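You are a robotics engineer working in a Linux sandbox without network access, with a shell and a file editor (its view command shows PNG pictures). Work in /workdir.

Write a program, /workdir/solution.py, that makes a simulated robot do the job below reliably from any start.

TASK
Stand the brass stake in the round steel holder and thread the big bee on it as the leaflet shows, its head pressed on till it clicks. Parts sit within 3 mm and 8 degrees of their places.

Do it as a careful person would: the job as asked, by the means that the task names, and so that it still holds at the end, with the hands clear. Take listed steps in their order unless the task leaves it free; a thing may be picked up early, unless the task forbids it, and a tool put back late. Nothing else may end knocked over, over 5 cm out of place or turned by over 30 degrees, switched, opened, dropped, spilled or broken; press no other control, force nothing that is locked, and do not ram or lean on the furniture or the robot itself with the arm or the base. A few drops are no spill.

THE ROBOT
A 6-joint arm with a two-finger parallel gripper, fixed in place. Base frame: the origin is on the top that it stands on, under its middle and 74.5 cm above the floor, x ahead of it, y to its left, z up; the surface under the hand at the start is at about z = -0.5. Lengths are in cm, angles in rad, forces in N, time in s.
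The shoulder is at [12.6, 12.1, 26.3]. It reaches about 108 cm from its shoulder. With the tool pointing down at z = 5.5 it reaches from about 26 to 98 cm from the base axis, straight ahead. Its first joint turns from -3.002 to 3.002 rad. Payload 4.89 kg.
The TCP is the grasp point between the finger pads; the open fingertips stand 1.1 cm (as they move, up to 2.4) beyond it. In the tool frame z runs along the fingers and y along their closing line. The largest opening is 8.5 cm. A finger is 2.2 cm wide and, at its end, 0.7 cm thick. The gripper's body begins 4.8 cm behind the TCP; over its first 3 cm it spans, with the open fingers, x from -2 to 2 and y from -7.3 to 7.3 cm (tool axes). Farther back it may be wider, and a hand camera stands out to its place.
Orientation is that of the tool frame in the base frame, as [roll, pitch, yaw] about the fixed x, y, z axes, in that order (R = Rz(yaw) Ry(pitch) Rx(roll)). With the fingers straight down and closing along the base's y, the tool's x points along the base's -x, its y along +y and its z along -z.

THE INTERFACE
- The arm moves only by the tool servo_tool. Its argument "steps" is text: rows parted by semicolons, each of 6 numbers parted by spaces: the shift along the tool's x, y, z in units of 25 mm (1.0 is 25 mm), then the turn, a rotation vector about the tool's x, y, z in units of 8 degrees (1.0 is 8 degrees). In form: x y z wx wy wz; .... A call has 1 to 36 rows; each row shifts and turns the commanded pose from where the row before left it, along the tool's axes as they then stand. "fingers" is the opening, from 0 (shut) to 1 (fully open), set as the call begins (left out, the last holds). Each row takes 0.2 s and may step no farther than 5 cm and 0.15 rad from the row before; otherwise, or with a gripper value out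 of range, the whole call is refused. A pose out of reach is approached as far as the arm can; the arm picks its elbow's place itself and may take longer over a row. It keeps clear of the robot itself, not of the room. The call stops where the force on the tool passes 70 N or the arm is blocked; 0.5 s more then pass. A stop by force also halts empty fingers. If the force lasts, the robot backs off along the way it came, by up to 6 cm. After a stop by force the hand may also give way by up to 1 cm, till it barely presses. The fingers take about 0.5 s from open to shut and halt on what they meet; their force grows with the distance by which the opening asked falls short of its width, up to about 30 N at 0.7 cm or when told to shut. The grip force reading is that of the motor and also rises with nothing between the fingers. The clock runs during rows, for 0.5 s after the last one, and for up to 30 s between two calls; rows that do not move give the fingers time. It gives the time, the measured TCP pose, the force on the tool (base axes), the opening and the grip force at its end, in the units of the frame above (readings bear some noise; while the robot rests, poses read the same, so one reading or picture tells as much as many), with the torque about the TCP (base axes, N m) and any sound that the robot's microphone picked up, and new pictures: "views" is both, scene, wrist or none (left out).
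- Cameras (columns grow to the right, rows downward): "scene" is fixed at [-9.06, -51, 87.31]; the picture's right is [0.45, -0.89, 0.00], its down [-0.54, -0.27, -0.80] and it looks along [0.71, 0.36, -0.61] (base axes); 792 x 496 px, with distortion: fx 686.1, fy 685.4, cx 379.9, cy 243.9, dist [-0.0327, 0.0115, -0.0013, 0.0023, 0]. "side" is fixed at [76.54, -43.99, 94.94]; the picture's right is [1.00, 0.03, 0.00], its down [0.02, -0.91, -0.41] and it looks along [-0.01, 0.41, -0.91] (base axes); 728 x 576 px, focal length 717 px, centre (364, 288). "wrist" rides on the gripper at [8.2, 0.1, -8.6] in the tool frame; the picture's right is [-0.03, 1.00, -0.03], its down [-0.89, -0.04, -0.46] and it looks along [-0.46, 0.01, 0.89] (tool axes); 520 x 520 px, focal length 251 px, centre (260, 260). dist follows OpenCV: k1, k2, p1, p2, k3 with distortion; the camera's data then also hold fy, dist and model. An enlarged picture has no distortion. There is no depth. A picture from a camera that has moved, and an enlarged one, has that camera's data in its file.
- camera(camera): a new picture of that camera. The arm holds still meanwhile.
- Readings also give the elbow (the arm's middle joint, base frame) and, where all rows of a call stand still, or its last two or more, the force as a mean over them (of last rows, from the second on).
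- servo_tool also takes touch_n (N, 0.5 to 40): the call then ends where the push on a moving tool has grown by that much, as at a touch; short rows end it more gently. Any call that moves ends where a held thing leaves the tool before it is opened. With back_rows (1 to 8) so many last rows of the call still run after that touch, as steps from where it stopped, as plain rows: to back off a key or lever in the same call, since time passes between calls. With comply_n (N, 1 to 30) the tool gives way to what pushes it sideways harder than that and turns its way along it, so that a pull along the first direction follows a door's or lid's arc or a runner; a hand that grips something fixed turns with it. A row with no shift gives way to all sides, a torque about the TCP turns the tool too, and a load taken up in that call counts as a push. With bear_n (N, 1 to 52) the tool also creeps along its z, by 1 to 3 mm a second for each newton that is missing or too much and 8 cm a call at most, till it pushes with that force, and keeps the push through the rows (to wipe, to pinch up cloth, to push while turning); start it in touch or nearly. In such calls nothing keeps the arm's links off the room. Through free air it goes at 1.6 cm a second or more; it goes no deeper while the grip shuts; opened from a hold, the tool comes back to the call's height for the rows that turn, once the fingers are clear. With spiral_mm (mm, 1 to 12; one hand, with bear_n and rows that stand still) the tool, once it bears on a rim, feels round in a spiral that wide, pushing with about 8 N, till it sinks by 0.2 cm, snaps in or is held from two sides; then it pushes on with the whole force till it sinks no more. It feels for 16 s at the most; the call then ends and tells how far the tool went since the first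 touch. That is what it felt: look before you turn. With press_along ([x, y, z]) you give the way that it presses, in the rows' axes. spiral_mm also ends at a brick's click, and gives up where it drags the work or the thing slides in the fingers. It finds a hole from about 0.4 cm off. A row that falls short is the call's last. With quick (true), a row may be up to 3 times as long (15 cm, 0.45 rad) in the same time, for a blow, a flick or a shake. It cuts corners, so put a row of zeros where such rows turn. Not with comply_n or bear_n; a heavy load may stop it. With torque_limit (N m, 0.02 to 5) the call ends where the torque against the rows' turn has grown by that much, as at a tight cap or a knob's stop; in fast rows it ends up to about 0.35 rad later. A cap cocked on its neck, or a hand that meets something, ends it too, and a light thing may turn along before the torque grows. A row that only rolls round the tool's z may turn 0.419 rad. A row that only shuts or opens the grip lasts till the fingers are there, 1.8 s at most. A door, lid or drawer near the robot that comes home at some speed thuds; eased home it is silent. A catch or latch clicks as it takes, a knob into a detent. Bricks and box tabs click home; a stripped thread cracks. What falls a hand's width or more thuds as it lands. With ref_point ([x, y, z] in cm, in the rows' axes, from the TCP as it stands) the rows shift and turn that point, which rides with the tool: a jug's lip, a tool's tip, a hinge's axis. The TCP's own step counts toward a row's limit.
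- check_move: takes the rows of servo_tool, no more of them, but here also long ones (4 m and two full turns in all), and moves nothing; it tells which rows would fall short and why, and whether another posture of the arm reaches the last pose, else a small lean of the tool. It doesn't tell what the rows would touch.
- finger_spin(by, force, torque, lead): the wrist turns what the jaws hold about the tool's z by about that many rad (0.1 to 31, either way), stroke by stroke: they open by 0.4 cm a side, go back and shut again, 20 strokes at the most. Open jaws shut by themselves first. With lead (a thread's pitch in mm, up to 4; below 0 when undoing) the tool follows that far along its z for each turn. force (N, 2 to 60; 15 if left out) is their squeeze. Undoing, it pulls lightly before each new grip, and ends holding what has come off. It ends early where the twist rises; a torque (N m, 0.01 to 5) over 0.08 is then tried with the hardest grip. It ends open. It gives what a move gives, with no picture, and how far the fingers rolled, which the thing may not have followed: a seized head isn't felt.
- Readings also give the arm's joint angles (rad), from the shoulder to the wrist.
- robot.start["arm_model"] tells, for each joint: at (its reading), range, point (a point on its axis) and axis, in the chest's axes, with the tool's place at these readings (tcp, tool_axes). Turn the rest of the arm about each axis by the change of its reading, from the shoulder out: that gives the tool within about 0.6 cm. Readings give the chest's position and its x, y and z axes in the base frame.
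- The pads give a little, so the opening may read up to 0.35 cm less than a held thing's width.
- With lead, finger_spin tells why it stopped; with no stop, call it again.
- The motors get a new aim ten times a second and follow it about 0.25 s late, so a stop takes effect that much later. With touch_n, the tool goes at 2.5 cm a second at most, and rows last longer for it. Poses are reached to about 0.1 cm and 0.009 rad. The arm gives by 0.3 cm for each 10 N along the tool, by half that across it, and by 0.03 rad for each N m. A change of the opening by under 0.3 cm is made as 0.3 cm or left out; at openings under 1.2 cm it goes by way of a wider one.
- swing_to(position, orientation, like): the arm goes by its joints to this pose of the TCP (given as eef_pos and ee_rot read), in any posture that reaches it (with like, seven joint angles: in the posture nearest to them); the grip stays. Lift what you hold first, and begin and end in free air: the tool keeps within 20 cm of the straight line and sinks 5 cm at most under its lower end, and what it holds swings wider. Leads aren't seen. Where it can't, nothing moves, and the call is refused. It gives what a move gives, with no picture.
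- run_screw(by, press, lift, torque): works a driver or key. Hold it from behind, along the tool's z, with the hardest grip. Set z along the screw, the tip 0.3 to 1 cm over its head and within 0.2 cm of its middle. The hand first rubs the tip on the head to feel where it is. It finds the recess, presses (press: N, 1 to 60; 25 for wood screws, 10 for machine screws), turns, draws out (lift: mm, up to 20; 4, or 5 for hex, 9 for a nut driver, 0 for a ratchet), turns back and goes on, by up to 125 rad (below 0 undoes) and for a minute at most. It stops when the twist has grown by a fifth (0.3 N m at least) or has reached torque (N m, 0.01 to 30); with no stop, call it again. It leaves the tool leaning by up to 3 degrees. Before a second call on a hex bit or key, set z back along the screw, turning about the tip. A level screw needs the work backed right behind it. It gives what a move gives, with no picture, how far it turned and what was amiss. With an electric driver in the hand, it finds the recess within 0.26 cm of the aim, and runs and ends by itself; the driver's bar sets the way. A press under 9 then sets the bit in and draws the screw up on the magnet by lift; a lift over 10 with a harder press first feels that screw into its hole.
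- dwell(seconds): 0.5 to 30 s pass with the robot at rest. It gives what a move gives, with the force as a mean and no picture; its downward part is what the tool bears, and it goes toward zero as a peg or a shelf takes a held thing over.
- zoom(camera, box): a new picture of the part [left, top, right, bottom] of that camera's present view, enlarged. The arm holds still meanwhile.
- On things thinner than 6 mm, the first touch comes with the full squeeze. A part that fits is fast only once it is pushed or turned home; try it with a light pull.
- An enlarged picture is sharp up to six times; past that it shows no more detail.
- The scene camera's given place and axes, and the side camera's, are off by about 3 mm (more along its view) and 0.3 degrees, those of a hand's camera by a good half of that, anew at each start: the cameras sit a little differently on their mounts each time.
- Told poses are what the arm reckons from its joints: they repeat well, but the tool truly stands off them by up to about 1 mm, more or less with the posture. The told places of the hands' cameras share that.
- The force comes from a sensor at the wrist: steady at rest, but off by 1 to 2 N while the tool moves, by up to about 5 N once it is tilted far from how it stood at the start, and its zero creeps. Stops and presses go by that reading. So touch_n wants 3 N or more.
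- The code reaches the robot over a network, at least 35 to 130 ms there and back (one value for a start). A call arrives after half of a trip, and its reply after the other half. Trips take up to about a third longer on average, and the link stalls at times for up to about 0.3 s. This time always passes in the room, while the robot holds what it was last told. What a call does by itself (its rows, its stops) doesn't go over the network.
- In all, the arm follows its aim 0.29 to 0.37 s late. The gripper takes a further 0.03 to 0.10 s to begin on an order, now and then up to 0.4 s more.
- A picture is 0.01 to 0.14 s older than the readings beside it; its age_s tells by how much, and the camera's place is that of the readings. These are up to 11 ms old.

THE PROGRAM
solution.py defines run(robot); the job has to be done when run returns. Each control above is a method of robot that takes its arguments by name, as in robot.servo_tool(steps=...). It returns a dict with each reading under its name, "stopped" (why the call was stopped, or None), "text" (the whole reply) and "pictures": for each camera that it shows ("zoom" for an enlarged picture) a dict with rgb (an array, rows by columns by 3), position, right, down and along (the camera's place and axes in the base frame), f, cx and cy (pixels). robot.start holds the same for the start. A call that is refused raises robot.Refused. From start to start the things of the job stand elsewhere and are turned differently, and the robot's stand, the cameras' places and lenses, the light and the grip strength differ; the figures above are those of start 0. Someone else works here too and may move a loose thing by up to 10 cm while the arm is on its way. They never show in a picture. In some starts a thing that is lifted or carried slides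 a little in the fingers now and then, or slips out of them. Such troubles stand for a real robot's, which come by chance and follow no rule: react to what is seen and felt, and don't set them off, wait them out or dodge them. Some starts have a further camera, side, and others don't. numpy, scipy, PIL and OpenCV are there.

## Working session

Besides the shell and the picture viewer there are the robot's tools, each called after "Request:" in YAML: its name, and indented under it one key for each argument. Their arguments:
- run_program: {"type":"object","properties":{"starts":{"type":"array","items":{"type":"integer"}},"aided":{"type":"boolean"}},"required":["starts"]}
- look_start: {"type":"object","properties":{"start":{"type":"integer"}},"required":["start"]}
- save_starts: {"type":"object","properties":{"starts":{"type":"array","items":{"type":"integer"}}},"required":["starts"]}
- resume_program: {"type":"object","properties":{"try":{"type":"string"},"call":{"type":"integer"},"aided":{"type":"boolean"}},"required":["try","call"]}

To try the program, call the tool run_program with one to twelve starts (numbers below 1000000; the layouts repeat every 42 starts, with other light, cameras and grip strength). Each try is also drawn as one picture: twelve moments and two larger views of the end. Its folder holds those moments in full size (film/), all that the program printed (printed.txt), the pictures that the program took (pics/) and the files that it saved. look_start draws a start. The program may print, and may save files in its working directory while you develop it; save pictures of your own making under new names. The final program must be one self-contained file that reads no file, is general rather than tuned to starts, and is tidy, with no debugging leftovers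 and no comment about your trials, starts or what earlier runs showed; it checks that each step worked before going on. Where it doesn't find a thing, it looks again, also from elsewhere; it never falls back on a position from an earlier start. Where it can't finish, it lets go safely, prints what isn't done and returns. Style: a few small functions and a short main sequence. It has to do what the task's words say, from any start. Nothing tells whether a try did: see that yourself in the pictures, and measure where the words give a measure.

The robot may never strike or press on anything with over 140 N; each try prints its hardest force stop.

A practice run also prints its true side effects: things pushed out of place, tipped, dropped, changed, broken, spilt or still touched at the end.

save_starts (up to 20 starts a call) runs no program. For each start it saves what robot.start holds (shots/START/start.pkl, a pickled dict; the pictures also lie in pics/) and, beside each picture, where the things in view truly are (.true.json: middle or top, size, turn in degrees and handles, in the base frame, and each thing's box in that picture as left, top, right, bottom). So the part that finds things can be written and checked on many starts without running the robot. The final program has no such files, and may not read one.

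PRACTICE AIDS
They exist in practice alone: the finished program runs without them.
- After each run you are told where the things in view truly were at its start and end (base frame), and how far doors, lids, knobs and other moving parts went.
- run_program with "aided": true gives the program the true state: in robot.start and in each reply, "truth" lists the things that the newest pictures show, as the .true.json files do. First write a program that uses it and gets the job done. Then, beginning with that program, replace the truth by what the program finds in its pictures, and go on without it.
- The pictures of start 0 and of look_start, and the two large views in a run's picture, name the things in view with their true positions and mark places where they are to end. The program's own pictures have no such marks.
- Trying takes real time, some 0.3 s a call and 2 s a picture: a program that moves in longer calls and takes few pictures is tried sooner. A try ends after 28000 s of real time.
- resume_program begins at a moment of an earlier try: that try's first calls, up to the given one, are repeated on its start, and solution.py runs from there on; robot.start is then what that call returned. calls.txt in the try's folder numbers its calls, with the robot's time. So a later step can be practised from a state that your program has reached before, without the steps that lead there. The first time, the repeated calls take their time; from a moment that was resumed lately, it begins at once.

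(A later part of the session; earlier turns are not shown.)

```bash
cd /workdir; wc -l src/*.py; cat src/70_steps.py
```

```text
   82 src/10_geom.py
  115 src/20_shapes.py
   70 src/25_kinds.py
   94 src/30_match.py
  185 src/40_arm.py
  122 src/45_finding.py
  210 src/50_bench.py
  114 src/60_plan.py
  300 src/70_steps.py
 1292 total
# ---------------------------------------------------------------- checking by sight

def stack_shape(parts):
    """What shows of the stake and the topmost of its parts."""
    if not parts:
        return stake_top_shape
    top = parts[-1]
    shape = placed(hub_shape if top.kind is WINGS else top.kind.shape, top.frame)
    if top.kind is HEAD:
        return shape
    if top.kind is WINGS:  # their brass hub hardly shows against the yellow bead below
        shape = together(shape, placed(turned(FLAT_PROFILE), parts[-2].frame))
    return together(shape, rod_shape(top.frame[2, 3] + top.rest_height(), TIP - 0.3), tip_shape)


def sight_part(pics, stake, part):
    """How well a part shows on the stake; measures which way the wings point."""
    frame, winged = stake.frame @ part.frame, part.kind is WINGS
    wobble = freedom((0.05, 0.05, 0.05), (0.1, 0.1, 0.3 * winged), frame)[::-1]
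    guesses = frame @ np.array(spun(np.eye(4), 12 if winged else 1))
    seen, quality = match(pics, wing_ends_shape if winged else part.kind.shape, guesses, wobble, tries=3)
    if winged and quality > 0.3:
        part.frame = pose(part.frame[:3, 3], bearing((inv(stake.frame) @ seen)[:3, 0]) * UP)
    return quality


def sight_stake(bench, stake, parts=()):
    """Measure how the stake stands, and see that the topmost of its parts sits in its place."""
    shown = [part for part in parts if part.kind is WINGS or part is parts[-1]]
    points = apply(stake.frame, np.r_[[TIP * UP], balls_of(shown)[:, :3] if parts else [COLLAR_TOP * UP]])
    start = bench.arm.tool
    for back, aside in ((2, 5.5), (5, 8)):
        pics = bench.stereo(start, back, aside, points)
        frame, quality = match(pics, stack_shape(parts), [stake.frame], SWAY)
        if quality > 0.3 and abs(frame[2, 3] - stake.rest_height() - bench.height) < 0.4:
            stake.frame = frame
            qualities = [quality] + [sight_part(pics, stake, part) for part in shown]
            if qualities[-1] > 0.3:
                return
    raise Trouble(f"the {parts[-1].kind.name if parts else 'stake'} is not seen in its place")


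def slides(held):
    """The ways in which a thing may have slid and tipped between the pads."""
    if held.kind is STAKE:
        shifts, tips = -np.arange(-0.6, 3.4, 0.3)[:, None] * held.frame[:3, 2], np.linspace(-0.3, 0.3, 7)
    else:
        shifts, tips = np.arange(-0.6, 0.7, 0.2)[:, None] * UP, [0] if held.kind is HEAD else np.linspace(-0.2, 0.2, 5)
    return [pose(turn=(0, tip, 0)) @ pose(shift) for shift in shifts for tip in tips]


def sight_held(arm):
    """Measure how the held thing sits in the fingers, where it may have slid; False if it isn't seen."""
    kind, pivot = arm.held.kind, arm.tool @ pose(1.5 * UP)
    thing = arm.held.carried_by(arm.tool)
    pics = [arm.look(balls[:, :3], 2.8) for balls in np.array_split(balls_of([thing]), 1 + (kind is STAKE))]
    shape = placed(kind.shape, inv(pivot) @ thing.frame)
    swivel = 0.25 * (kind in (WINGS, HEAD)) * thing.frame[:3, 2]
    swivel = [np.r_[np.cross(swivel, (pivot - thing.frame)[:3, 3]), swivel]]
    tight = freedom((0.1, 0.1, 0), (0.02, 0.03, 0.02), pivot)[[1, 0, 2, 3, 4]]
    loose = freedom((0.7, 0.1, 0.3), (0.02, 0.06, 0.02), pivot)[[0, 4, 1, 2, 3, 5]]
    in_place = match(pics, shape, [pivot], np.r_[swivel, tight])
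    slid = match(pics, shape, pivot @ slides(arm.held), np.r_[loose, swivel], tries=4)
    seen, quality = slid if slid[1] > in_place[1] + 0.12 else in_place
    if quality > 0.35:
        arm.held.frame = inv(arm.tool) @ seen @ inv(pivot) @ thing.frame
    return quality > 0.35


# ---------------------------------------------------------------- steps

def best_pose(bench, tools, opening, others):
    scores = rating(bench, np.array(tools), opening, balls_of(others))
    if not np.isfinite(scores).any():
        raise Trouble("there is no room for the hand")
    return scores.argmax()


def feel_table(bench):
    """Take the table's height from the things on it, then more closely from a light touch."""
    arm = bench.arm
    spots = list(bench.free_spots())
    bench.height = np.median([thing.frame[2, 3] - thing.rest_height() for thing in bench.things])
    tools = [hand_pose(spot + (bench.height + fingertip(2)) * UP, turn, 0) for spot in spots for turn in TURNS]
    tool = tools[best_pose(bench, tools, 2, bench.things)]
    arm.travel(shifted(tool, 6 * UP), fingers=2 / 8.5)
    if arm.move(shifted(tool, UP), touch_n=5):
        arm.move(shifted(tool, -UP), step=0.12, touch_n=4)
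    felt = arm.tool[2, 3] - fingertip(arm.width)
    if arm.reply["stopped"] and abs(felt - bench.height) < 0.6:
        bench.height, bench.height_doubt = felt, 0.1


def approach(bench, thing, way):
    """Go above a thing and measure it; False if it turns out to need another grasp."""
    planned, tilt, opening = grasp_pose(thing, *way), thing.tilt(), opening_for(thing.kind, skew(thing, way[0]))
    bench.arm.travel(shifted(planned, 5 * UP), fingers=opening / 8.5)
    if thing.is_planted():
        sight_stake(bench, thing)
    else:
        bench.look_again(thing)
    needed = grasp_pose(thing, *way)
    roomy = bench.clearance(needed[None], opening, balls_of(bench.things + bench.bee()))[0] > -0.2
    alike = norm((needed - planned)[:3, :3]) < 0.2 and abs(thing.tilt() - tilt) < 10
    return roomy and alike and posture(needed)[1] > 0.25


def pick(bench, thing, way):
    """Take hold of a thing from above it, and lift it."""
    arm, kind, goal, askew = bench.arm, thing.kind, grasp_pose(thing, *way), skew(thing, way[0])
    arm.go(shifted(goal, (5 if kind is STAKE else 3.5) * UP))
    arm.move(goal, touch_n=5)
    if norm((arm.tool - goal)[:3, 3]) > 0.25:
        raise Trouble(f"the fingers met something on their way to the {kind.name}")
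    arm.grip(0)
    if arm.width < kind.radius or abs(arm.width - 2 * kind.radius) > (2 if askew else 0.3):
        arm.grip(max(opening_for(kind, askew), arm.width + 0.5))
        raise Trouble(f"the fingers missed the {kind.name}")
    off_centre = apply(inv(arm.tool), thing.grip_point()) * [0, 1, 0]
    arm.held, arm.taken_from = thing.carried_by(pose(-off_centre) @ inv(arm.tool)), thing.frame
    arm.go(shifted(arm.tool, 3.5 * (thing.frame[:3, 2] if thing.is_planted() else UP)), step=1.0)
    if thing.is_planted():
        sight_held(arm)


def carry(bench, goal):
    bench.arm.go(*low_route(bench, goal), within_reach(goal, 0.3))


def put_down(bench, place):
    """Set the held thing down and rise from it; gives the thing as it was left."""
    arm, goal = bench.arm, bench.arm.holding(place)
    hover = (3.5 if arm.held.kind is STAKE else 2) * UP
    carry(bench, shifted(goal, hover))
    sight_held(arm)
    goal = arm.holding(place) if arm.held.kind is STAKE else shifted(goal, (place - goal @ arm.held.frame)[:3, 3])
    arm.go(shifted(goal, hover))
    arm.move(goal, touch_n=4)
    thing = arm.release()
    arm.go(*way_up(arm.tool)[:1], step=1.0)
    return Thing(thing.kind, place)


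def fetch(bench, thing, early=False):
    """Get a part into the fingers so that it can be mounted, setting it down on the way if need be.

    If it is too early for that, only stand it where it can be reached when its turn comes.
    """
    bench.settle()
    bench.things.remove(thing)
    for _ in range(6):
        way, stop = plan(bench, thing, early)
        if early and stop is None:
            return bench.things.append(thing)
        if way is None:
            break
        grip = inv(thing.frame) @ grasp_pose(thing, *way)
        if approach(bench, thing, way):
            pick(bench, thing, way)
            if stop is None:
                return None
            # The hand keeps its planned pose, even if the thing proved to be rolled about its own axis.
            thing = put_down(bench, min(stop @ YAWS, key=lambda place: norm(bench.arm.holding(place) - stop @ grip)))
    raise Trouble(f"no grasp suits the {thing.kind.name}")


def lay_out(bench, kinds):
    """Before the bee is in the way, see that the parts still to come are upright and within reach."""
    for kind in dict.fromkeys(kinds):
        for thing in bench.known(kind)[:kinds.count(kind)]:
            fetch(bench, thing, early=True)


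def press(arm, home, axis):
    """Push the head down the axis bit by bit, till it has clicked and bears, or won't go on or slides in the grip."""
    unloaded, arm.clicked, touch = arm.reply["wrist_force"][2], False, None
    arm.move(home, touch_n=4)
    for _ in range(40):
        push, left = arm.reply["wrist_force"][2] - unloaded, (arm.tool - home)[:3, 3] @ axis
        level = left + GIVE * push
        touch = level if touch is None or push < 4 else touch
        sliding = arm.held and touch - level > 0.15
        clicked = arm.clicked
        enough = left < -1.2 or (push > 9 if clicked else push > 48 or sliding)
        arm.move(shifted(home, (left + (1.3 * GIVE * max(push, 0) if enough else -0.15)) * axis))
        if enough and arm.clicked == clicked:
            return


def insert(bench, seat):
    """Bring the held part over its seat, lower it in and let it go."""
    arm, kind = bench.arm, bench.arm.held.kind
    entry = HOLE_DEPTH if kind is STAKE else TIP + kind.rests[0] - seat[2, 3]

    def above(height):
        return arm.holding(bench.socket() @ shifted(seat, height * UP))

    carry(bench, above(entry + 1.5))
    for attempt in range(5):
        if bench.stake:
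            sight_stake(bench, bench.stake, bench.parts)
        else:
            bench.look_again(bench.find(HOLDER))
        if not sight_held(arm):
            raise Trouble(f"the {kind.name} sits badly in the fingers")
        aside = 0.2 * heading(2.1 * attempt) * (attempt > 1)
        arm.go(above(entry + 1.5), shifted(above(entry + 0.4), aside))
        mouth, clear = above(entry), within_reach(above(entry + 2), 0.15)
        with suppress(Trouble):  # if it slips now, it may well fall into place
            if kind is HEAD:
                press(arm, above(0), bench.socket()[:3, 2])
            else:  # no deeper than keeps the stake's tip off the palm
                arm.move(shifted(above(max(entry - 6, 0.12)), aside), touch_n=4)
        if arm.held and (mouth - arm.tool)[2, 3] > (0.5 if kind is HEAD else 1.2):
            arm.release()
        arm.go(clear)
        if not arm.held:
            return
    raise Trouble(f"the {kind.name} does not go into its place")


def press_from_above(bench, head):
    """Press a head that is only partly on, with the fingertips on either side of its feelers."""
    arm = bench.arm
    sight_stake(bench, bench.stake, [head.carried_by(pose(0.5 * UP))])
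    crown = bench.stake.frame @ head.frame @ pose(1.1 * UP)
    homes = crown @ [hand_pose((0, 0, 0), turn + off, lean) @ pose((0.9 * np.sign(lean), 0, -fingertip(1)))
                     for turn in (0, np.pi) for off in (0, -0.15, 0.15) for lean in LEANS]
    home = homes[best_pose(bench, homes, 1, bench.things)]
    arm.travel(shifted(home, 2.5 * UP), fingers=1 / 8.5)
    press(arm, home, crown[:3, 2])
    arm.go(shifted(home, 2.5 * UP), fingers=opening_for(HEAD) / 8.5)
    if not arm.clicked:
        raise Stuck("the head does not click")


def confirm(bench, part):
    """See that a part sits in its place, if need be from another side, and count it in."""
    arm, stake = bench.arm, bench.stake or Thing(STAKE, bench.socket())
    parts = [] if part.kind is STAKE else bench.parts + [part]
    bench.mishaps.append(arm.tool)
    try:
        sight_stake(bench, stake, parts)
    except Trouble:
        views = [hand_pose(apply(stake.frame, (TIP + 5) * UP), turn, lean) for turn in TURNS for lean in LEANS]
        arm.travel(views[best_pose(bench, views, arm.width, bench.things)])
        sight_stake(bench, stake, parts)
    bench.stake, bench.parts = stake, parts


def mount(bench, kind):
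    """Fetch the next part, put it in its place and see that it sits there."""
    fetch(bench, bench.find(kind))
    options = seats(bench, kind)
    tools = bench.arm.holding(bench.socket() @ options)
    part = Thing(kind, options[best_pose(bench, tools, opening_for(kind), bench.things)])
    insert(bench, part.frame)
    if kind is HEAD and not bench.arm.clicked:
        press_from_above(bench, part)
    confirm(bench, part)


def clear_hands(bench):
    if bench.arm.held:
        put_down(bench, bench.arm.taken_from)
    bench.arm.go(*way_up(bench.arm.tool))


def keep_trying(bench, kind, *later):
    """Mount a part; after a mishap, put it back, look over the table again and start anew."""
    bench.mishaps.clear()
    for attempt in range(8):
        try:
            if attempt:
                clear_hands(bench)
                bench.survey(kind)
            if not bench.stake:
                bench.search(kind, *later, HOLDER)
            if attempt or not bench.parts:
                lay_out(bench, later)
            return mount(bench, kind)
        except (Trouble, bench.arm.robot.Refused) as trouble:
            print(f"Setback: {trouble}.")
            bench.mishaps.append(bench.arm.goal)
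    raise Stuck(f"the {kind.name} could not be put in its place")


def run(robot):
    bench, to_do = Bench(Arm(robot)), list(LEAFLET_ORDER)
    try:
        bench.face_table()
        bench.survey()
        feel_table(bench)
        while to_do:
            keep_trying(bench, *to_do)
            del to_do[0]
    except (Stuck, Trouble, robot.Refused) as reason:
        print(f"Not done: {reason}. Not in place: {', '.join(kind.name for kind in to_do)}.")
    with suppress(Trouble, robot.Refused):
        clear_hands(bench)
```

```bash
cd /workdir; cat my/xp.py; cat my/build.sh; cat my/rec.py; cat src/40_arm.py
```

```text
OPEN,FORCE_LEAN=1.9,None
def tr(robot,names=('bee head',)):
    r=robot.camera(camera='wrist');return {t['name']:t for t in r['truth']}
def run(robot):
    np.set_printoptions(precision=2,suppress=True,linewidth=200)
    arm=Arm(robot);bench=Bench(arm)
    T={t['name']:t for t in robot.camera(camera='scene')['truth']};T.update(tr(robot))
    h,s,w=(T[k] for k in('round steel holder','brass stake','pair of large wings'))
    bench.height=h['centre'][2]-1.7;bench.room=bench.headroom=bench.bare=np.full(MAP.shape[:2],50.)
    bench.things=[Thing(HOLDER,pose(h['centre']))]
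    ax=unit(np.array(T['barrel bead']['centre'])-h['centre']+1.1*UP)
    bench.stake=Thing(STAKE,pose(np.array(h['centre'])-1.1*UP,np.cross(UP,ax)))
    head=Thing(HEAD,pose(TIP*UP,np.radians(w['yaw'])*UP))
    start=arm.tool;arm.go(within_reach(shifted(start,3*UP),.4));arm.calibrate();arm.grip(3.9);arm.go(start)
    guess=bench.stake.frame@shifted(head.frame,0.6*UP)
    pics=bench.stereo(arm.tool,2,5.5,guess[:3,3])
    seen,q=match(pics,skull_shape,[guess],freedom((0.7,0.7,0.3),(0.2,0.2,0)))
    tilts=[nudged(seen,np.r_[0,0,0,a,b,0]) for a in (-.15,0,.15) for b in(-.15,0,.15)]
    seen,q2=match(pics,head_shape,tilts,freedom((0.1,0.1,0.1),(0.1,0.1,0.15))[[3,4,0,1,2,5]],tries=9)
    t=tr(robot)['bee head'];print('seen',apply(seen,.62*UP),'tilt %.0f q %.2f %.2f'%(Thing(HEAD,seen).tilt(),q,q2),'true',t['centre'],t['tilt'],t['yaw'])
    centre=shifted(guess,(seen-guess)[:3,3]-0.6*guess[:3,2])
    rise=np.sqrt(1.28**2-(OPEN/2)**2)
    leans=LEANS if FORCE_LEAN is None else np.radians([FORCE_LEAN])
    homes=centre@[hand_pose((0,0,0),turn+off,lean)@pose((0,0,-rise-fingertip(OPEN))) for turn in(0,np.pi) for off in (0,-.25,.25,-.5,.5) for lean in leans]
    home=homes[best_pose(bench,homes,OPEN,bench.things)]
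    arm.travel(shifted(home,3*UP),fingers=OPEN/8.5)
    log=[];n=arm.note;f0=np.array(arm.reply['wrist_force'])
    def note(r): n(r);log.append('%.0f:%.0f/%.0f%s'%(100*(arm.tool-home)[2,3],r['wrist_force'][2]-f0[2],norm((r['wrist_force']-f0)[:2]),'*' if r.get('heard') else ''))
    arm.note=note
    press(arm,home,guess[:3,2]);print(np.degrees(hand_angles(home)).round(),*log,arm.width);arm.note=n
    arm.go(shifted(home,3*UP));arm.grip(4);t=tr(robot).get('bee head');print(arm.clicked,t and (t['centre'],t['tilt'],t['yaw']),w['yaw'])
def hand_angles(tool):
    return wrap(bearing(tool[:3, 1]) + np.pi / 2), np.arctan2(tool[2, 0], -tool[2, 2])
#!/bin/bash
# usage: build.sh [extra files]
cd /workdir; cat src/*.py "$@" > solution.py; python -m py_compile solution.py && wc -l solution.py


import pickle, traceback, io, contextlib
np.set_printoptions(precision=2,suppress=True,linewidth=200)
class Recorder:
    def __init__(s,robot):
        s.r=robot; s.Refused=robot.Refused; s.log=[]; s.start=s.keep('start',{},robot.start)
    def keep(s,name,kw,reply):
        slim={k:v for k,v in reply.items() if k!='pictures'}
        slim['pictures']={c:{k:v for k,v in p.items() if k!='rgb'} for c,p in (reply.get('pictures') or {}).items()}
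        s.log.append((name,kw,slim)); s.truth=reply.get('truth')
        return {k:v for k,v in reply.items() if k!='truth'}
    def __getattr__(s,name):
        return lambda **kw: s.keep(name,kw,getattr(s.r,name)(**kw))
plain_run=run
def run(robot):
    rec=Recorder(robot)
    try: plain_run(rec)
    finally: pickle.dump(rec.log,open('rec.pkl','wb'))
# ---------------------------------------------------------------- the arm

SHOULDER = np.array([6.0, 0.0, 26.3])
TRAVEL_HEIGHT = 31.0
GIVE = 0.03  # of the arm, per newton
MOST_SWING = 1.87  # of the first joint, before the upper arm meets the mast of its stand


def posture(tool):
    """For tool poses: points along the wrist and forearm, the reach to spare and the last joint's angle."""
    x, z = tool[..., :3, 0], tool[..., :3, 2]
    wrist = tool[..., :3, 3] - 24.2 * z
    out = (wrist - SHOULDER) * [1, 1, 0]
    sine = 13.4 / norm(out, axis=-1, keepdims=True)
    left = unit(out) * sine + np.cross(UP, unit(out)) * np.sqrt(abs(1 - sine ** 2))
    back = unit(np.cross(left, z))
    forearm = wrist + 10 * back - 13.4 * left
    inward = (SHOULDER - forearm) / 81.7
    stretch = norm(inward, axis=-1)
    to_elbow = inward + np.cross(left, unit(inward)) * np.sqrt(np.maximum(1 - stretch ** 2, 0))[..., None]
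    points = [wrist + 10 * back] + [forearm + d * to_elbow for d in (0, 9, 18)]
    roll = np.arctan2((np.cross(back, x) * z).sum(-1), (back * x).sum(-1))
    return np.stack(points, -2), 81.7 * (1 - stretch), roll


def swing(tool):
    """The first joint's angle for tool poses."""
    return bearing((posture(tool)[0][..., 1, :] - SHOULDER).T)


def within_reach(tool, spare):
    """Tool poses moved clear of the mast, and drawn in toward the shoulder until this much reach is left."""
    tool = tool.copy()
    excess = (swing(tool) - np.clip(swing(tool), -MOST_SWING, MOST_SWING))[..., None]
    tool[..., :3, 3] -= excess * np.cross(UP, tool[..., :3, 3] - SHOULDER)
    lack = np.maximum(spare - posture(tool)[1], 0)[..., None]
    tool[..., :2, 3] -= 1.1 * lack * unit(tool[..., :2, 3] - SHOULDER[:2])
    return tool


def way_up(tool):
    """Poses from above a tool pose to the travelling height."""
    rise = np.zeros_like(tool)
    rise[..., 2, 3] = np.maximum(TRAVEL_HEIGHT - tool[..., 2, 3], 0)
    return [within_reach(tool + share * rise, 0.3 + 2 * share ** 2) for share in (0.15, 0.4, 0.7, 1)]


def path(start, goal, step):
    """Poses along a straight line, rolling the hand the way round that its last joint allows."""
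    axis = np.cross(start[:3, 2], goal[:3, 2])
    tilt = np.arctan2(norm(axis), start[:3, 2] @ goal[:3, 2])
    roll = posture(goal)[2] - posture(start)[2]
    roll += wrap(bearing((pose(turn=tilt * unit(axis)) @ start)[:3, :3].T @ goal[:3, 0]) - roll)
    way = goal[:3, 3] - start[:3, 3]
    count = int(max(norm(way) / step, np.hypot(tilt, roll) / 0.14)) + 1
    return [nudged(start, t * np.r_[way, tilt * unit(axis)]) @ pose(turn=t * roll * UP)
            for t in np.arange(1, count + 1) / count]


class Arm:
    """Moves the tool and takes pictures with the hand's camera."""

    def __init__(self, robot):
        self.robot = robot
        self.clicked = self.leaning = False
        self.note(robot.start)
        self.view = robot.camera(camera="wrist")["pictures"]["wrist"]
        self.view_tool = self.goal = self.tool
        self.camera_error = np.zeros(3)
        self.held = None  # the thing in the fingers, with its pose in the tool frame
        self.taken_from = None

    def note(self, reply):
        self.reply = reply
        self.tool = pose(reply["eef_pos"], Rotation.from_euler("xyz", reply["ee_rot"]).as_rotvec())
        self.width = reply["grip_width"]
        self.hindrance = "the arm cannot get there" if "out of reach" in reply["text"] else reply["stopped"]
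        leant, self.leaning = self.leaning, "leant on" in reply["text"]
        if self.leaning and not leant:
            self.hindrance = "the arm touched something"
        self.clicked |= any(sound in str(reply.get("heard")) for sound in ("snap", "click"))

    def move(self, *goals, step=4.0, **options):
        """Go through the poses; False if a touch, a force or the end of its reach stopped the arm."""
        poses, self.goal = [self.tool], goals[-1]
        for goal in goals:
            poses += path(poses[-1], goal, step)
        steps = [inv(a) @ b for a, b in zip(poses, poses[1:] + poses[-1:])]
        rows = [np.r_[s[:3, 3] / 2.5, Rotation.from_matrix(s[:3, :3]).as_rotvec(degrees=True) / 8] for s in steps]
        for first in range(0, len(rows), 36):
            text = ";".join(" ".join(f"{v:.5f}" for v in row) for row in rows[first:first + 36])
            self.note(self.robot.servo_tool(steps=text, **options))
            if self.held and self.width < self.held.kind.radius:
                raise Trouble(f"the {self.release().kind.name} slipped out of the fingers")
            if self.hindrance:
                return False
        return True

    def go(self, *goals, **options):
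        if not self.move(*goals, **options):
            raise Trouble(self.hindrance)

    def travel(self, goal, **options):
        self.go(*way_up(self.tool))
        self.go(*way_up(goal)[::-1], within_reach(goal, 0.3), **options)

    def swing_round(self, direction):
        """Rise, then turn about the shoulder till the hand is in this direction."""
        self.move(shifted(self.tool, max(TRAVEL_HEIGHT - self.tool[2, 3], 0) * UP))
        out = shifted(self.tool, -SHOULDER)
        self.move(*(pose(SHOULDER, turn * UP) @ out for turn in np.linspace(0, direction - bearing(out[:3, 3]), 12)))

    def grip(self, opening):
        self.move(self.tool, fingers=float(np.clip(opening / 8.5, 0, 1)))

    def release(self):
        thing, self.held = self.held.carried_by(self.tool), None
        self.grip(max(self.width, 2 * thing.kind.radius) + 1.5)
        return thing

    def holding(self, place):
        """The tool pose that has the held thing at this place."""
        return place @ inv(self.held.frame)

    def look(self, points, margin):
        """A picture enlarged to show the points and a margin round them."""
        points = apply(self.view_tool @ inv(self.tool), np.atleast_2d(points))
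        pixels, size = project(self.view, points), len(self.view["rgb"])
        pad = margin * self.view["f"] / abs((points - self.view["position"]) @ self.view["along"])[:, None]
        low, high = (pixels - pad).min(0), (pixels + pad).max(0)
        half = int(np.clip((high - low).max() / 2, size / 12 + 1, size / 2))
        centre = np.clip((low + high) / 2, half, size - half).astype(int)
        pic = self.robot.zoom(camera="wrist", box=np.r_[centre - half, centre + half].tolist())["pictures"]["zoom"]
        pic = dict(pic, position=pic["position"] - self.tool[:3, :3] @ self.camera_error)
        return dict(pic, fingers=finger_mask(pic, self.tool, self.width))

    def look_past_held(self, points, margin):
        pic = self.look(points, margin)
        if self.held:
            frame = self.tool @ self.held.frame
            outline = apply(frame, self.held.kind.shape(apply(inv(frame), pic["position"]))[:, :3])
            blank_out(pic["fingers"], project(pic, outline))
        return pic

    def calibrate(self):
        """Find how the camera sits on its bracket from where it sees the open fingers."""
        if self.camera_error.any():
            return
        self.grip(8.5)
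        pics = [self.look(apply(self.tool, (0, y, -0.4)), 2.8) for y in (4.6, -4.6)]
        pics = [dict(pic, fingers=0 * pic["fingers"]) for pic in pics]
        guesses = [self.tool @ pose(d * np.array([-0.68, 0, 0.73])) for d in np.arange(-0.8, 0.9, 0.2)]
        modes = freedom((0.8, 0.8, 0.5), axes=self.tool @ pose(turn=(0, -0.75, 0)))
        seen, quality = match(pics, pads_shape(8.5), guesses, modes, tries=len(guesses))
        if quality > 0.5:
            self.camera_error = (inv(self.tool) @ seen)[:3, 3]


def robot_balls(tools, opening):
    """Per tool pose, balls that enclose the hand and forearm; the eight at the fingers' ends come first."""
    y, z = opening / 2, fingertip(opening)
    finger = [(x, y + 0.35, z - back, radius) for x in (0.6, -0.6) for back, radius in ((0.5, 0.55), (2, 0.65))]
    finger += [(0, y + 1.6, z - 4.8, 1.6), (0, 4 + 0.3 * y, -6.5, 2.1)]
    body = [(0, 0, -7, 3), (0, 0, -11, 4.2), (0, 0, -16, 4.5), (0, 0, -21, 5), (0, 0, -26, 6),
            (8, 0, -8.8, 3.2), (5.5, 0, -12, 2.6)]
    hand = np.array([(x, side * y, z, r) for x, y, z, r in finger for side in (1, -1)] + body)
    points = hand[:, :3] @ tools[:, :3, :3].transpose(0, 2, 1) + tools[:, None, :3, 3]
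    radii = np.r_[hand[:, 3], 6.5, 6.5, 5, 5]
    return np.dstack([np.concatenate([points, posture(tools)[0]], 1), np.tile(radii, (len(tools), 1))])


def blank_out(mask, pixels):
    cv2.fillConvexPoly(mask, cv2.convexHull(pixels.astype(np.int32)), 1)


def finger_mask(pic, tool, opening):
    """Where the fingers hide the view."""
    mask = np.zeros(pic["rgb"].shape[:2], np.uint8)
    for side, (thick, near, far) in itertools.product((1, -1), ((0.75, -0.05, 3.8), (2.4, 3.0, 6.0))):
        corners = [(x, side * (opening / 2 + y), fingertip(opening) - z)
                   for x in (-1.15, 1.15) for y in (-0.03, thick) for z in (near, far)]
        blank_out(mask, project(pic, apply(tool, corners)))
    return mask
```

```bash
cd /workdir; cat src/10_geom.py src/20_shapes.py src/25_kinds.py src/30_match.py
```

```text
"""Stand the brass stake in the steel holder and build the big bee on it.

Lengths are in cm, angles in rad; poses are 4x4 matrices in the base frame.
"""
import itertools
from contextlib import suppress
from dataclasses import dataclass

import cv2
import numpy as np
from numpy.linalg import inv, norm
from scipy import ndimage
from scipy.spatial.distance import cdist
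from scipy.spatial.transform import Rotation

UP = np.array([0.0, 0.0, 1.0])


class Trouble(Exception):
    """A step did not work out and may be tried again."""


class Stuck(Exception):
    """The job cannot go on."""


# ---------------------------------------------------------------- geometry

def pose(position=(0, 0, 0), turn=(0, 0, 0)):
    out = np.eye(4)
    out[:3, :3] = Rotation.from_rotvec(turn).as_matrix()
    out[:3, 3] = position
    return out


def apply(frame, points):
    return np.asarray(points) @ frame[:3, :3].T + frame[:3, 3]


def shifted(frame, by):
    return pose(by) @ frame


def unit(v):
    return v / np.maximum(norm(v, axis=-1, keepdims=True), 1e-9)


def wrap(angle):
    return (angle + np.pi) % (2 * np.pi) - np.pi


def heading(angle):
    return np.array([np.cos(angle), np.sin(angle), 0.0])


def bearing(v):
    return np.arctan2(v[1], v[0])


def hand_pose(position, azimuth, lean):
    """Tool pose with a level closing line, the camera side facing `azimuth` and raised by `lean`."""
    return pose(position, azimuth * UP) @ pose(turn=(np.pi, 0, 0)) @ pose(turn=(0, lean, 0))


def fingertip(opening):
    """How far the fingertips stand beyond the TCP."""
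    return np.sqrt(5.715 ** 2 - (opening / 2 - 0.6) ** 2) - 3.28


def project(pic, points):
    """Pixel of each point; points behind the camera land far outside the picture."""
    d = np.asarray(points) - pic["position"]
    depth = np.maximum(d @ pic["along"], 1e-3)
    return np.stack([pic["cx"] + pic["f"] * (d @ pic["right"]) / depth,
                     pic["cy"] + pic["f"] * (d @ pic["down"]) / depth], -1)


def sample(image, pixels):
    """Image values at a 2-D array of pixels, zero outside the image."""
    return cv2.remap(image, np.clip(pixels, -9, 9999).astype(np.float32), None, cv2.INTER_LINEAR)


# ---------------------------------------------------------------- shapes
# A shape maps the camera's place in the shape's frame to its outline: rows of a point, the
# tangent there and a half width (0 for an edge, the radius for a wire).

def polyline(corners, spacing=0.08, radius=0.0):
    corners = np.asarray(corners, float)
    sides = np.diff(corners, axis=0)
    ends = np.r_[0, np.cumsum(norm(sides, axis=1))]
    at = np.arange(spacing / 2, ends[-1], spacing)
    i = np.searchsorted(ends, at) - 1
    return np.c_[corners[i] + unit(sides[i]) * (at - ends[i])[:, None], unit(sides[i]), np.full(len(i), radius)]


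def circle(z, radius):
    a = np.linspace(0, 2 * np.pi, 73)
    return np.stack([radius * np.cos(a), radius * np.sin(a), np.full(73, z)], 1)


def silhouette(profile, eye, spacing):
    """Outline of a convex turned body given as (height, radius) pairs."""
    points = np.concatenate([circle(z, r) for z, r in profile])
    rays = (points - eye) @ np.linalg.svd((points.mean(0) - eye)[None])[2].T
    hull = cv2.convexHull((1e3 * rays[:, 1:] / rays[:, :1]).astype(np.float32), returnPoints=False)[:, 0]
    return polyline(points[np.r_[hull, hull[0]]], spacing)


def turned(profile, rims=()):
    """Shape of a turned body: its silhouette and the rims on the end that faces the camera."""
    spacing = max(r for _, r in profile) / 22

    def shape(eye):
        seen = [polyline(circle(z, r), spacing) for z, r in rims if (eye[2] - z) * np.sign(z) > 1]
        return np.concatenate([silhouette(profile, eye, spacing)] + seen)
    return shape


def both_ends(half):
    return [(-z, r) for z, r in half[::-1]] + half


def bore(z, mouth=0.34, radius=0.237):
    return [(z, mouth), (z - mouth + radius, radius)]


def placed(shape, frame):
    def moved(eye):
        outline = shape(apply(inv(frame), eye))
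        return np.c_[apply(frame, outline[:, :3]), outline[:, 3:6] @ frame[:3, :3].T, outline[:, 6]]
    return moved


def together(*shapes):
    return lambda eye: np.concatenate([shape(eye) for shape in shapes])


def unhidden(outline, eye, radius):
    """Drop what lies behind a ball of this radius round the origin."""
    rays = unit(outline[:, :3] - eye)
    behind = (outline[:, :3] * rays).sum(1) > 0
    return outline[~behind | (norm(np.cross(rays, eye), axis=1) > radius)]


FEELERS = np.concatenate([polyline([(0.42 * side, 0, 1.14), (0.61 * side, 0, 1.89), (1.1 * side, 0, 2.19)], 0.025, 0.055)
                          for side in (1, -1)])
EYES = np.concatenate([apply(pose(turn=a * UP) @ pose(turn=(1.35, 0, 0)), circle(1.21, 0.165)[:-1:6])
                       for a in (0.39, -0.39)])
ball_shape = turned([(1.2 * np.sin(a), 1.22 * np.cos(a)) for a in np.linspace(-1.3, 1.3, 9)])
skull_shape = turned([(-1.02, 0.59), (-0.76, 1.03), (-0.33, 1.2), (0.33, 1.2), (0.87, 0.97), (1.15, 0.48)])


def head_shape(eye):
    return np.concatenate([skull_shape(eye), unhidden(FEELERS, eye, 1.15)])


hub_shape = turned(both_ends([(0.49, 0.7), (0.52, 0.67)]), both_ends([(0.52, 0.67), (0.52, 0.29)]))


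def wings_shape(eye):
    x = np.array([0.9, 1.93, 2.93, 3.69, 4.43, 4.92, 5.25, 5.44, 4.93, 4.34, 3.57, 2.75, 1.93, 0.9])
    y = np.array([-0.07, -0.27, -0.47, -0.54, -0.34, 0.12, 0.69, 1.38, 1.91, 2.26, 2.39, 2.09, 1.44, 0.58])
    blade = np.c_[x, y, 0.202 * x + 0.058 * y - 0.49]
    return np.concatenate([hub_shape(eye)] + [unhidden(polyline(blade * [side, 1, 1], 0.07), eye, 0.8)
                                              for side in (1, -1)])


def wing_ends_shape(eye):
    outline = wings_shape(eye)
    return outline[abs(outline[:, 0]) > 2.9]


def point_shape(eye):
    """A pointed end of the stake, up to z = 0."""
    outline = silhouette([(-1.0, 0.2), (-0.23, 0.2), (0.0, 0.077)], eye, 0.025)
    return outline[outline[:, 2] > -0.6]


def rod_shape(low, high):
    return lambda eye: polyline([low * UP, high * UP], 0.1, 0.2)


TIP, COLLAR_TOP, HOLE_DEPTH = 16.0, 7.0, 2.8  # along the stake from its foot
collar_shape = placed(turned(both_ends([(0.54, 0.6), (0.58, 0.56)]), [(0.58, 0.56)]), pose(6.4 * UP))
tip_shape = placed(point_shape, pose(TIP * UP))
stake_top_shape = together(collar_shape, rod_shape(COLLAR_TOP + 0.2, TIP - 0.6), tip_shape)
stake_shape = together(stake_top_shape, rod_shape(0.6, 4.6), placed(point_shape, pose(turn=(np.pi, 0, 0))))


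def pads_shape(opening):
    """Straight edges of the finger pads in the tool frame."""
    y, z = opening / 2, fingertip(opening)
    edges = np.array([[(0.7, y, z), (-0.7, y, z)], [(-1.1, y, z - 0.4), (-1.1, y, z - 3.2)],
                      [(1.1, y + 0.66, z - 0.4), (1.1, y + 0.66, z - 3.5)]])
    return lambda eye: np.concatenate([polyline(e * [1, side, 1], 0.04) for e in edges for side in (1, -1)])


# ---------------------------------------------------------------- the things of the job

@dataclass(eq=False)
class Kind:
    name: str
    warm: bool  # yellow, brass or wood rather than black or grey
    radius: float
    rests: dict  # for each tilt in degrees at which it can rest, the height of its origin
    shape: object
    balls: list  # (x, y, z, radius) that enclose it

    def resting(self, tilt, spot=0):
        return pose(spot + self.rests[tilt] * UP, (np.radians(tilt), 0, 0))


@dataclass(eq=False)
class Thing:
    kind: Kind
    frame: np.ndarray
    quality: float = 1.0

    def tilt(self):
        return np.degrees(np.arccos(np.clip(self.frame[2, 2], -1, 1)))

    def lies(self):
        return 15 < self.tilt() < 165

    def is_planted(self):
        return self.kind is STAKE and not self.lies()

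    def rest_height(self):
        return self.kind.rests[min(self.kind.rests, key=lambda tilt: abs(tilt - self.tilt()))]

    def grip_point(self):
        along = 0 if self.kind is not STAKE else COLLAR_TOP + 2 if self.lies() else TIP - 1.5
        return apply(self.frame, along * UP)

    def carried_by(self, frame):
        return Thing(self.kind, frame @ self.frame)


def balls_of(things):
    return np.array([[*apply(t.frame, ball[:3]), ball[3]] for t in things for ball in t.kind.balls]).reshape(-1, 4)


def round_kind(name, warm, rests, profile, rims):
    radius = max(r for _, r in profile)
    return Kind(name, warm, radius, rests, turned(profile, rims), [(0, 0, 0, np.hypot(radius, 0.8 * rests[0]))])


FLAT_PROFILE = both_ends([(0.4, 1.8), (0.503, 1.755)])
FLAT = {0: 0.55, 90: 1.8}, FLAT_PROFILE, both_ends([(0.503, 1.755)] + bore(0.55))
YELLOW = round_kind("yellow flat bead", True, *FLAT)
BLACK = round_kind("black flat bead", False, *FLAT)
BARREL = round_kind("barrel bead", True, {0: 0.8, 90: 1.45}, both_ends([(0.405, 1.45), (0.682, 1.333)]),
                    both_ends([(0.682, 1.333)] + bore(0.8)))
TAIL = round_kind("tail bead", False, {0: 1.0, 49: 1.27, 87: 1.55, 180: 1.0},
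                  [(-1, 0.815), (-0.51, 1.24), (-0.11, 1.47), (0.19, 1.566), (0.9, 1.6), (1, 1.5)],
                  [(1, 1.5), (-1, 0.815), (-1, 0.34)] + bore(1))
NUT = round_kind("thumb nut", True, {0: 0.7}, both_ends([(0.7, 1.4)]), [(0.7, 0.45)])
REST = round_kind("stake rest", True, {0: 1.5}, both_ends([(1.5, 2.8)]), [(1.5, 2.8)])
HOLDER = round_kind("holder", False, {0: 1.7}, [(1.55, 3.8), (1.7, 3.65)], [(1.7, 0.43), (1.5, 0.22)])
WINGS = Kind("wings", False, 0.7, {0: 0.53}, wings_shape,
             [(0, 0, 0, 0.9), (2.2, 0.6, 0, 1.3), (-2.2, 0.6, 0, 1.3), (3.8, 0.9, 0.3, 1.75), (-3.8, 0.9, 0.3, 1.75)])
HEAD = Kind("head", False, 1.2, {0: 1.03, 90: 1.2}, head_shape,
            [(0, 0, 0, 1.3), (0.8, 0, 1.9, 0.5), (-0.8, 0, 1.9, 0.5)])
STAKE = Kind("stake", True, 0.2, {0: 0.6, 92.6: 0.92}, stake_shape, [(0, 0, z, 0.9) for z in np.arange(0.5, TIP, 1.5)])
LEAFLET_ORDER = [STAKE, TAIL, YELLOW, BLACK, YELLOW, WINGS, BARREL, HEAD]


# ---------------------------------------------------------------- outline matching

def edge_strength(pic, blur, pixels, normals, widths):
    """Height of the colour step across an outline, and what is left of it beyond the step along it."""
    if blur not in pic:
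        smooth = cv2.GaussianBlur(pic["rgb"].astype(np.float32), (0, 0), blur)
        pic[blur] = [cv2.Sobel(smooth, cv2.CV_32F, dx, 1 - dx, scale=0.31 * blur) for dx in (1, 0)]
    flank = normals * (np.maximum(widths, blur) * (widths > 0))[:, None]
    nx, ny = normals.T[:, :, None].astype(np.float32)
    (ax, ay), (bx, by) = ([sample(g, pixels + side) for g in pic[blur]] for side in (flank, -flank))
    product = ((ax * nx + ay * ny) * (bx * nx + by * ny)).sum(-1)
    across = np.sqrt(np.maximum(np.where(widths > 0, -product, product), 0))
    along = np.sqrt(abs(((ax * ny - ay * nx) * (bx * ny - by * nx)).sum(-1)))
    return across, np.maximum(across - 2 * along - 2, 0)


def seen_outline(pic, shape, frame):
    """A shape's outline as far as it is in the picture: points, pixels, normals and half widths."""
    outline = shape(apply(inv(frame), pic["position"]))
    points = apply(frame, outline[:, :3])
    pixels = project(pic, points)
    along = unit(project(pic, apply(frame, outline[:, :3] + 0.01 * outline[:, 3:6])) - pixels)
    widths = outline[:, 6] * pic["f"] / ((points - pic["position"]) @ pic["along"])
    keep = ((pixels > 3) & (pixels < np.array(pic["rgb"].shape[1::-1]) - 4)).all(1)
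    if "fingers" in pic:
        keep &= sample(pic["fingers"], pixels[None])[0] == 0
    return points[keep], pixels[keep], along[keep, ::-1] * [1, -1], widths[keep]


def flow(frame, modes, points):
    """Motion of the points under each mode (a shift and a turn about the frame's origin)."""
    return modes[:, None, :3] + np.cross(modes[:, None, 3:], points - frame[:3, 3])


def nudged(frame, twist):
    return shifted(pose(turn=twist[3:]) @ shifted(frame, -frame[:3, 3]), frame[:3, 3] + twist[:3])


def coarse_match(pic, shape, frame, modes):
    """Best placing of the outline on a grid over the first two modes, and its score."""
    points, pixels, normals, widths = (v[::2] for v in seen_outline(pic, shape, frame))
    if len(points) < 10:
        return frame, 0.0
    motion = flow(frame, modes[:2], points)
    spans = norm(project(pic, points + motion) - pixels, axis=-1).max(1)
    axes = [np.linspace(-1, 1, 2 * min(int(s / 3) + 1, 35) + 1) for s in spans]
    grid = np.stack(np.meshgrid(*axes), -1).reshape(-1, 2)
    _, clean = edge_strength(pic, 3.0, project(pic, points + np.tensordot(grid, motion, 1)), normals, widths)
    score = (clean / (clean + 15)).mean(1)
    return nudged(frame, grid[score.argmax()] @ modes[:2]), score.max()


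def edge_offsets(pic, shape, frame, modes, reach):
    """Per outline point: the distance to the likeliest edge, its change per mode, and its weight."""
    points, pixels, normals, widths = seen_outline(pic, shape, frame)
    if len(points) == 0:
        return np.zeros(1), np.zeros((1, len(modes))), np.zeros(1)
    steps = np.linspace(-reach, reach, 41)
    across, clean = edge_strength(pic, 1.2, pixels + steps[:, None, None] * normals, normals, widths)
    peaks = (across == ndimage.maximum_filter1d(across, 5, axis=0, mode="constant", cval=1e9))
    trust = peaks * clean / (clean + 15)
    best = (trust * np.exp(-(steps[:, None] / reach) ** 2)).argmax(0)
    slopes = ((project(pic, points + 0.01 * flow(frame, modes, points)) - pixels) * normals).sum(-1).T / 0.01
    return steps[best], slopes, trust[best, np.arange(len(best))]


def refine(pics, shape, frame, modes):
    """Pull the outline onto the edges; gives the pose and the share of the outline that found one."""
    moved = np.zeros(len(modes))
    for reach in (9, 7, 5, 4, 3, 3):
        found = [edge_offsets(pic, shape, frame, modes, reach) for pic in pics]
        offset, slopes, trust = (np.concatenate(v) for v in zip(*found))
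        step = np.zeros(len(modes))
        for _ in range(5):
            weight = 0.3 * trust / (1 + ((offset - slopes @ step) / (0.3 * reach)) ** 2) ** 2
            step = np.linalg.solve((slopes.T * weight) @ slopes + np.eye(len(modes)),
                                   (slopes.T * weight) @ offset - moved)
        moved += step
        frame = nudged(frame, step @ modes)
    return frame, np.mean((abs(offset - slopes @ step) < 1.5) & (trust > 0.25))


def match(pics, shape, guesses, modes, tries=1):
    """Fit a shape to the pictures, from the most promising of some guessed poses."""
    starts = sorted((coarse_match(pics[0], shape, guess, modes) for guess in guesses), key=lambda fit: -fit[1])
    return max((refine(pics, shape, frame, modes) for frame, _ in starts[:tries]), key=lambda fit: fit[1])


def freedom(shifts, turns=(0, 0, 0), axes=np.eye(4)):
    """Modes of a fit: how far it may shift along and turn about each of the axes."""
    modes = np.kron(np.eye(2), axes[:3, :3].T) * np.r_[shifts, turns][:, None]
    return modes[modes.any(1)]
```

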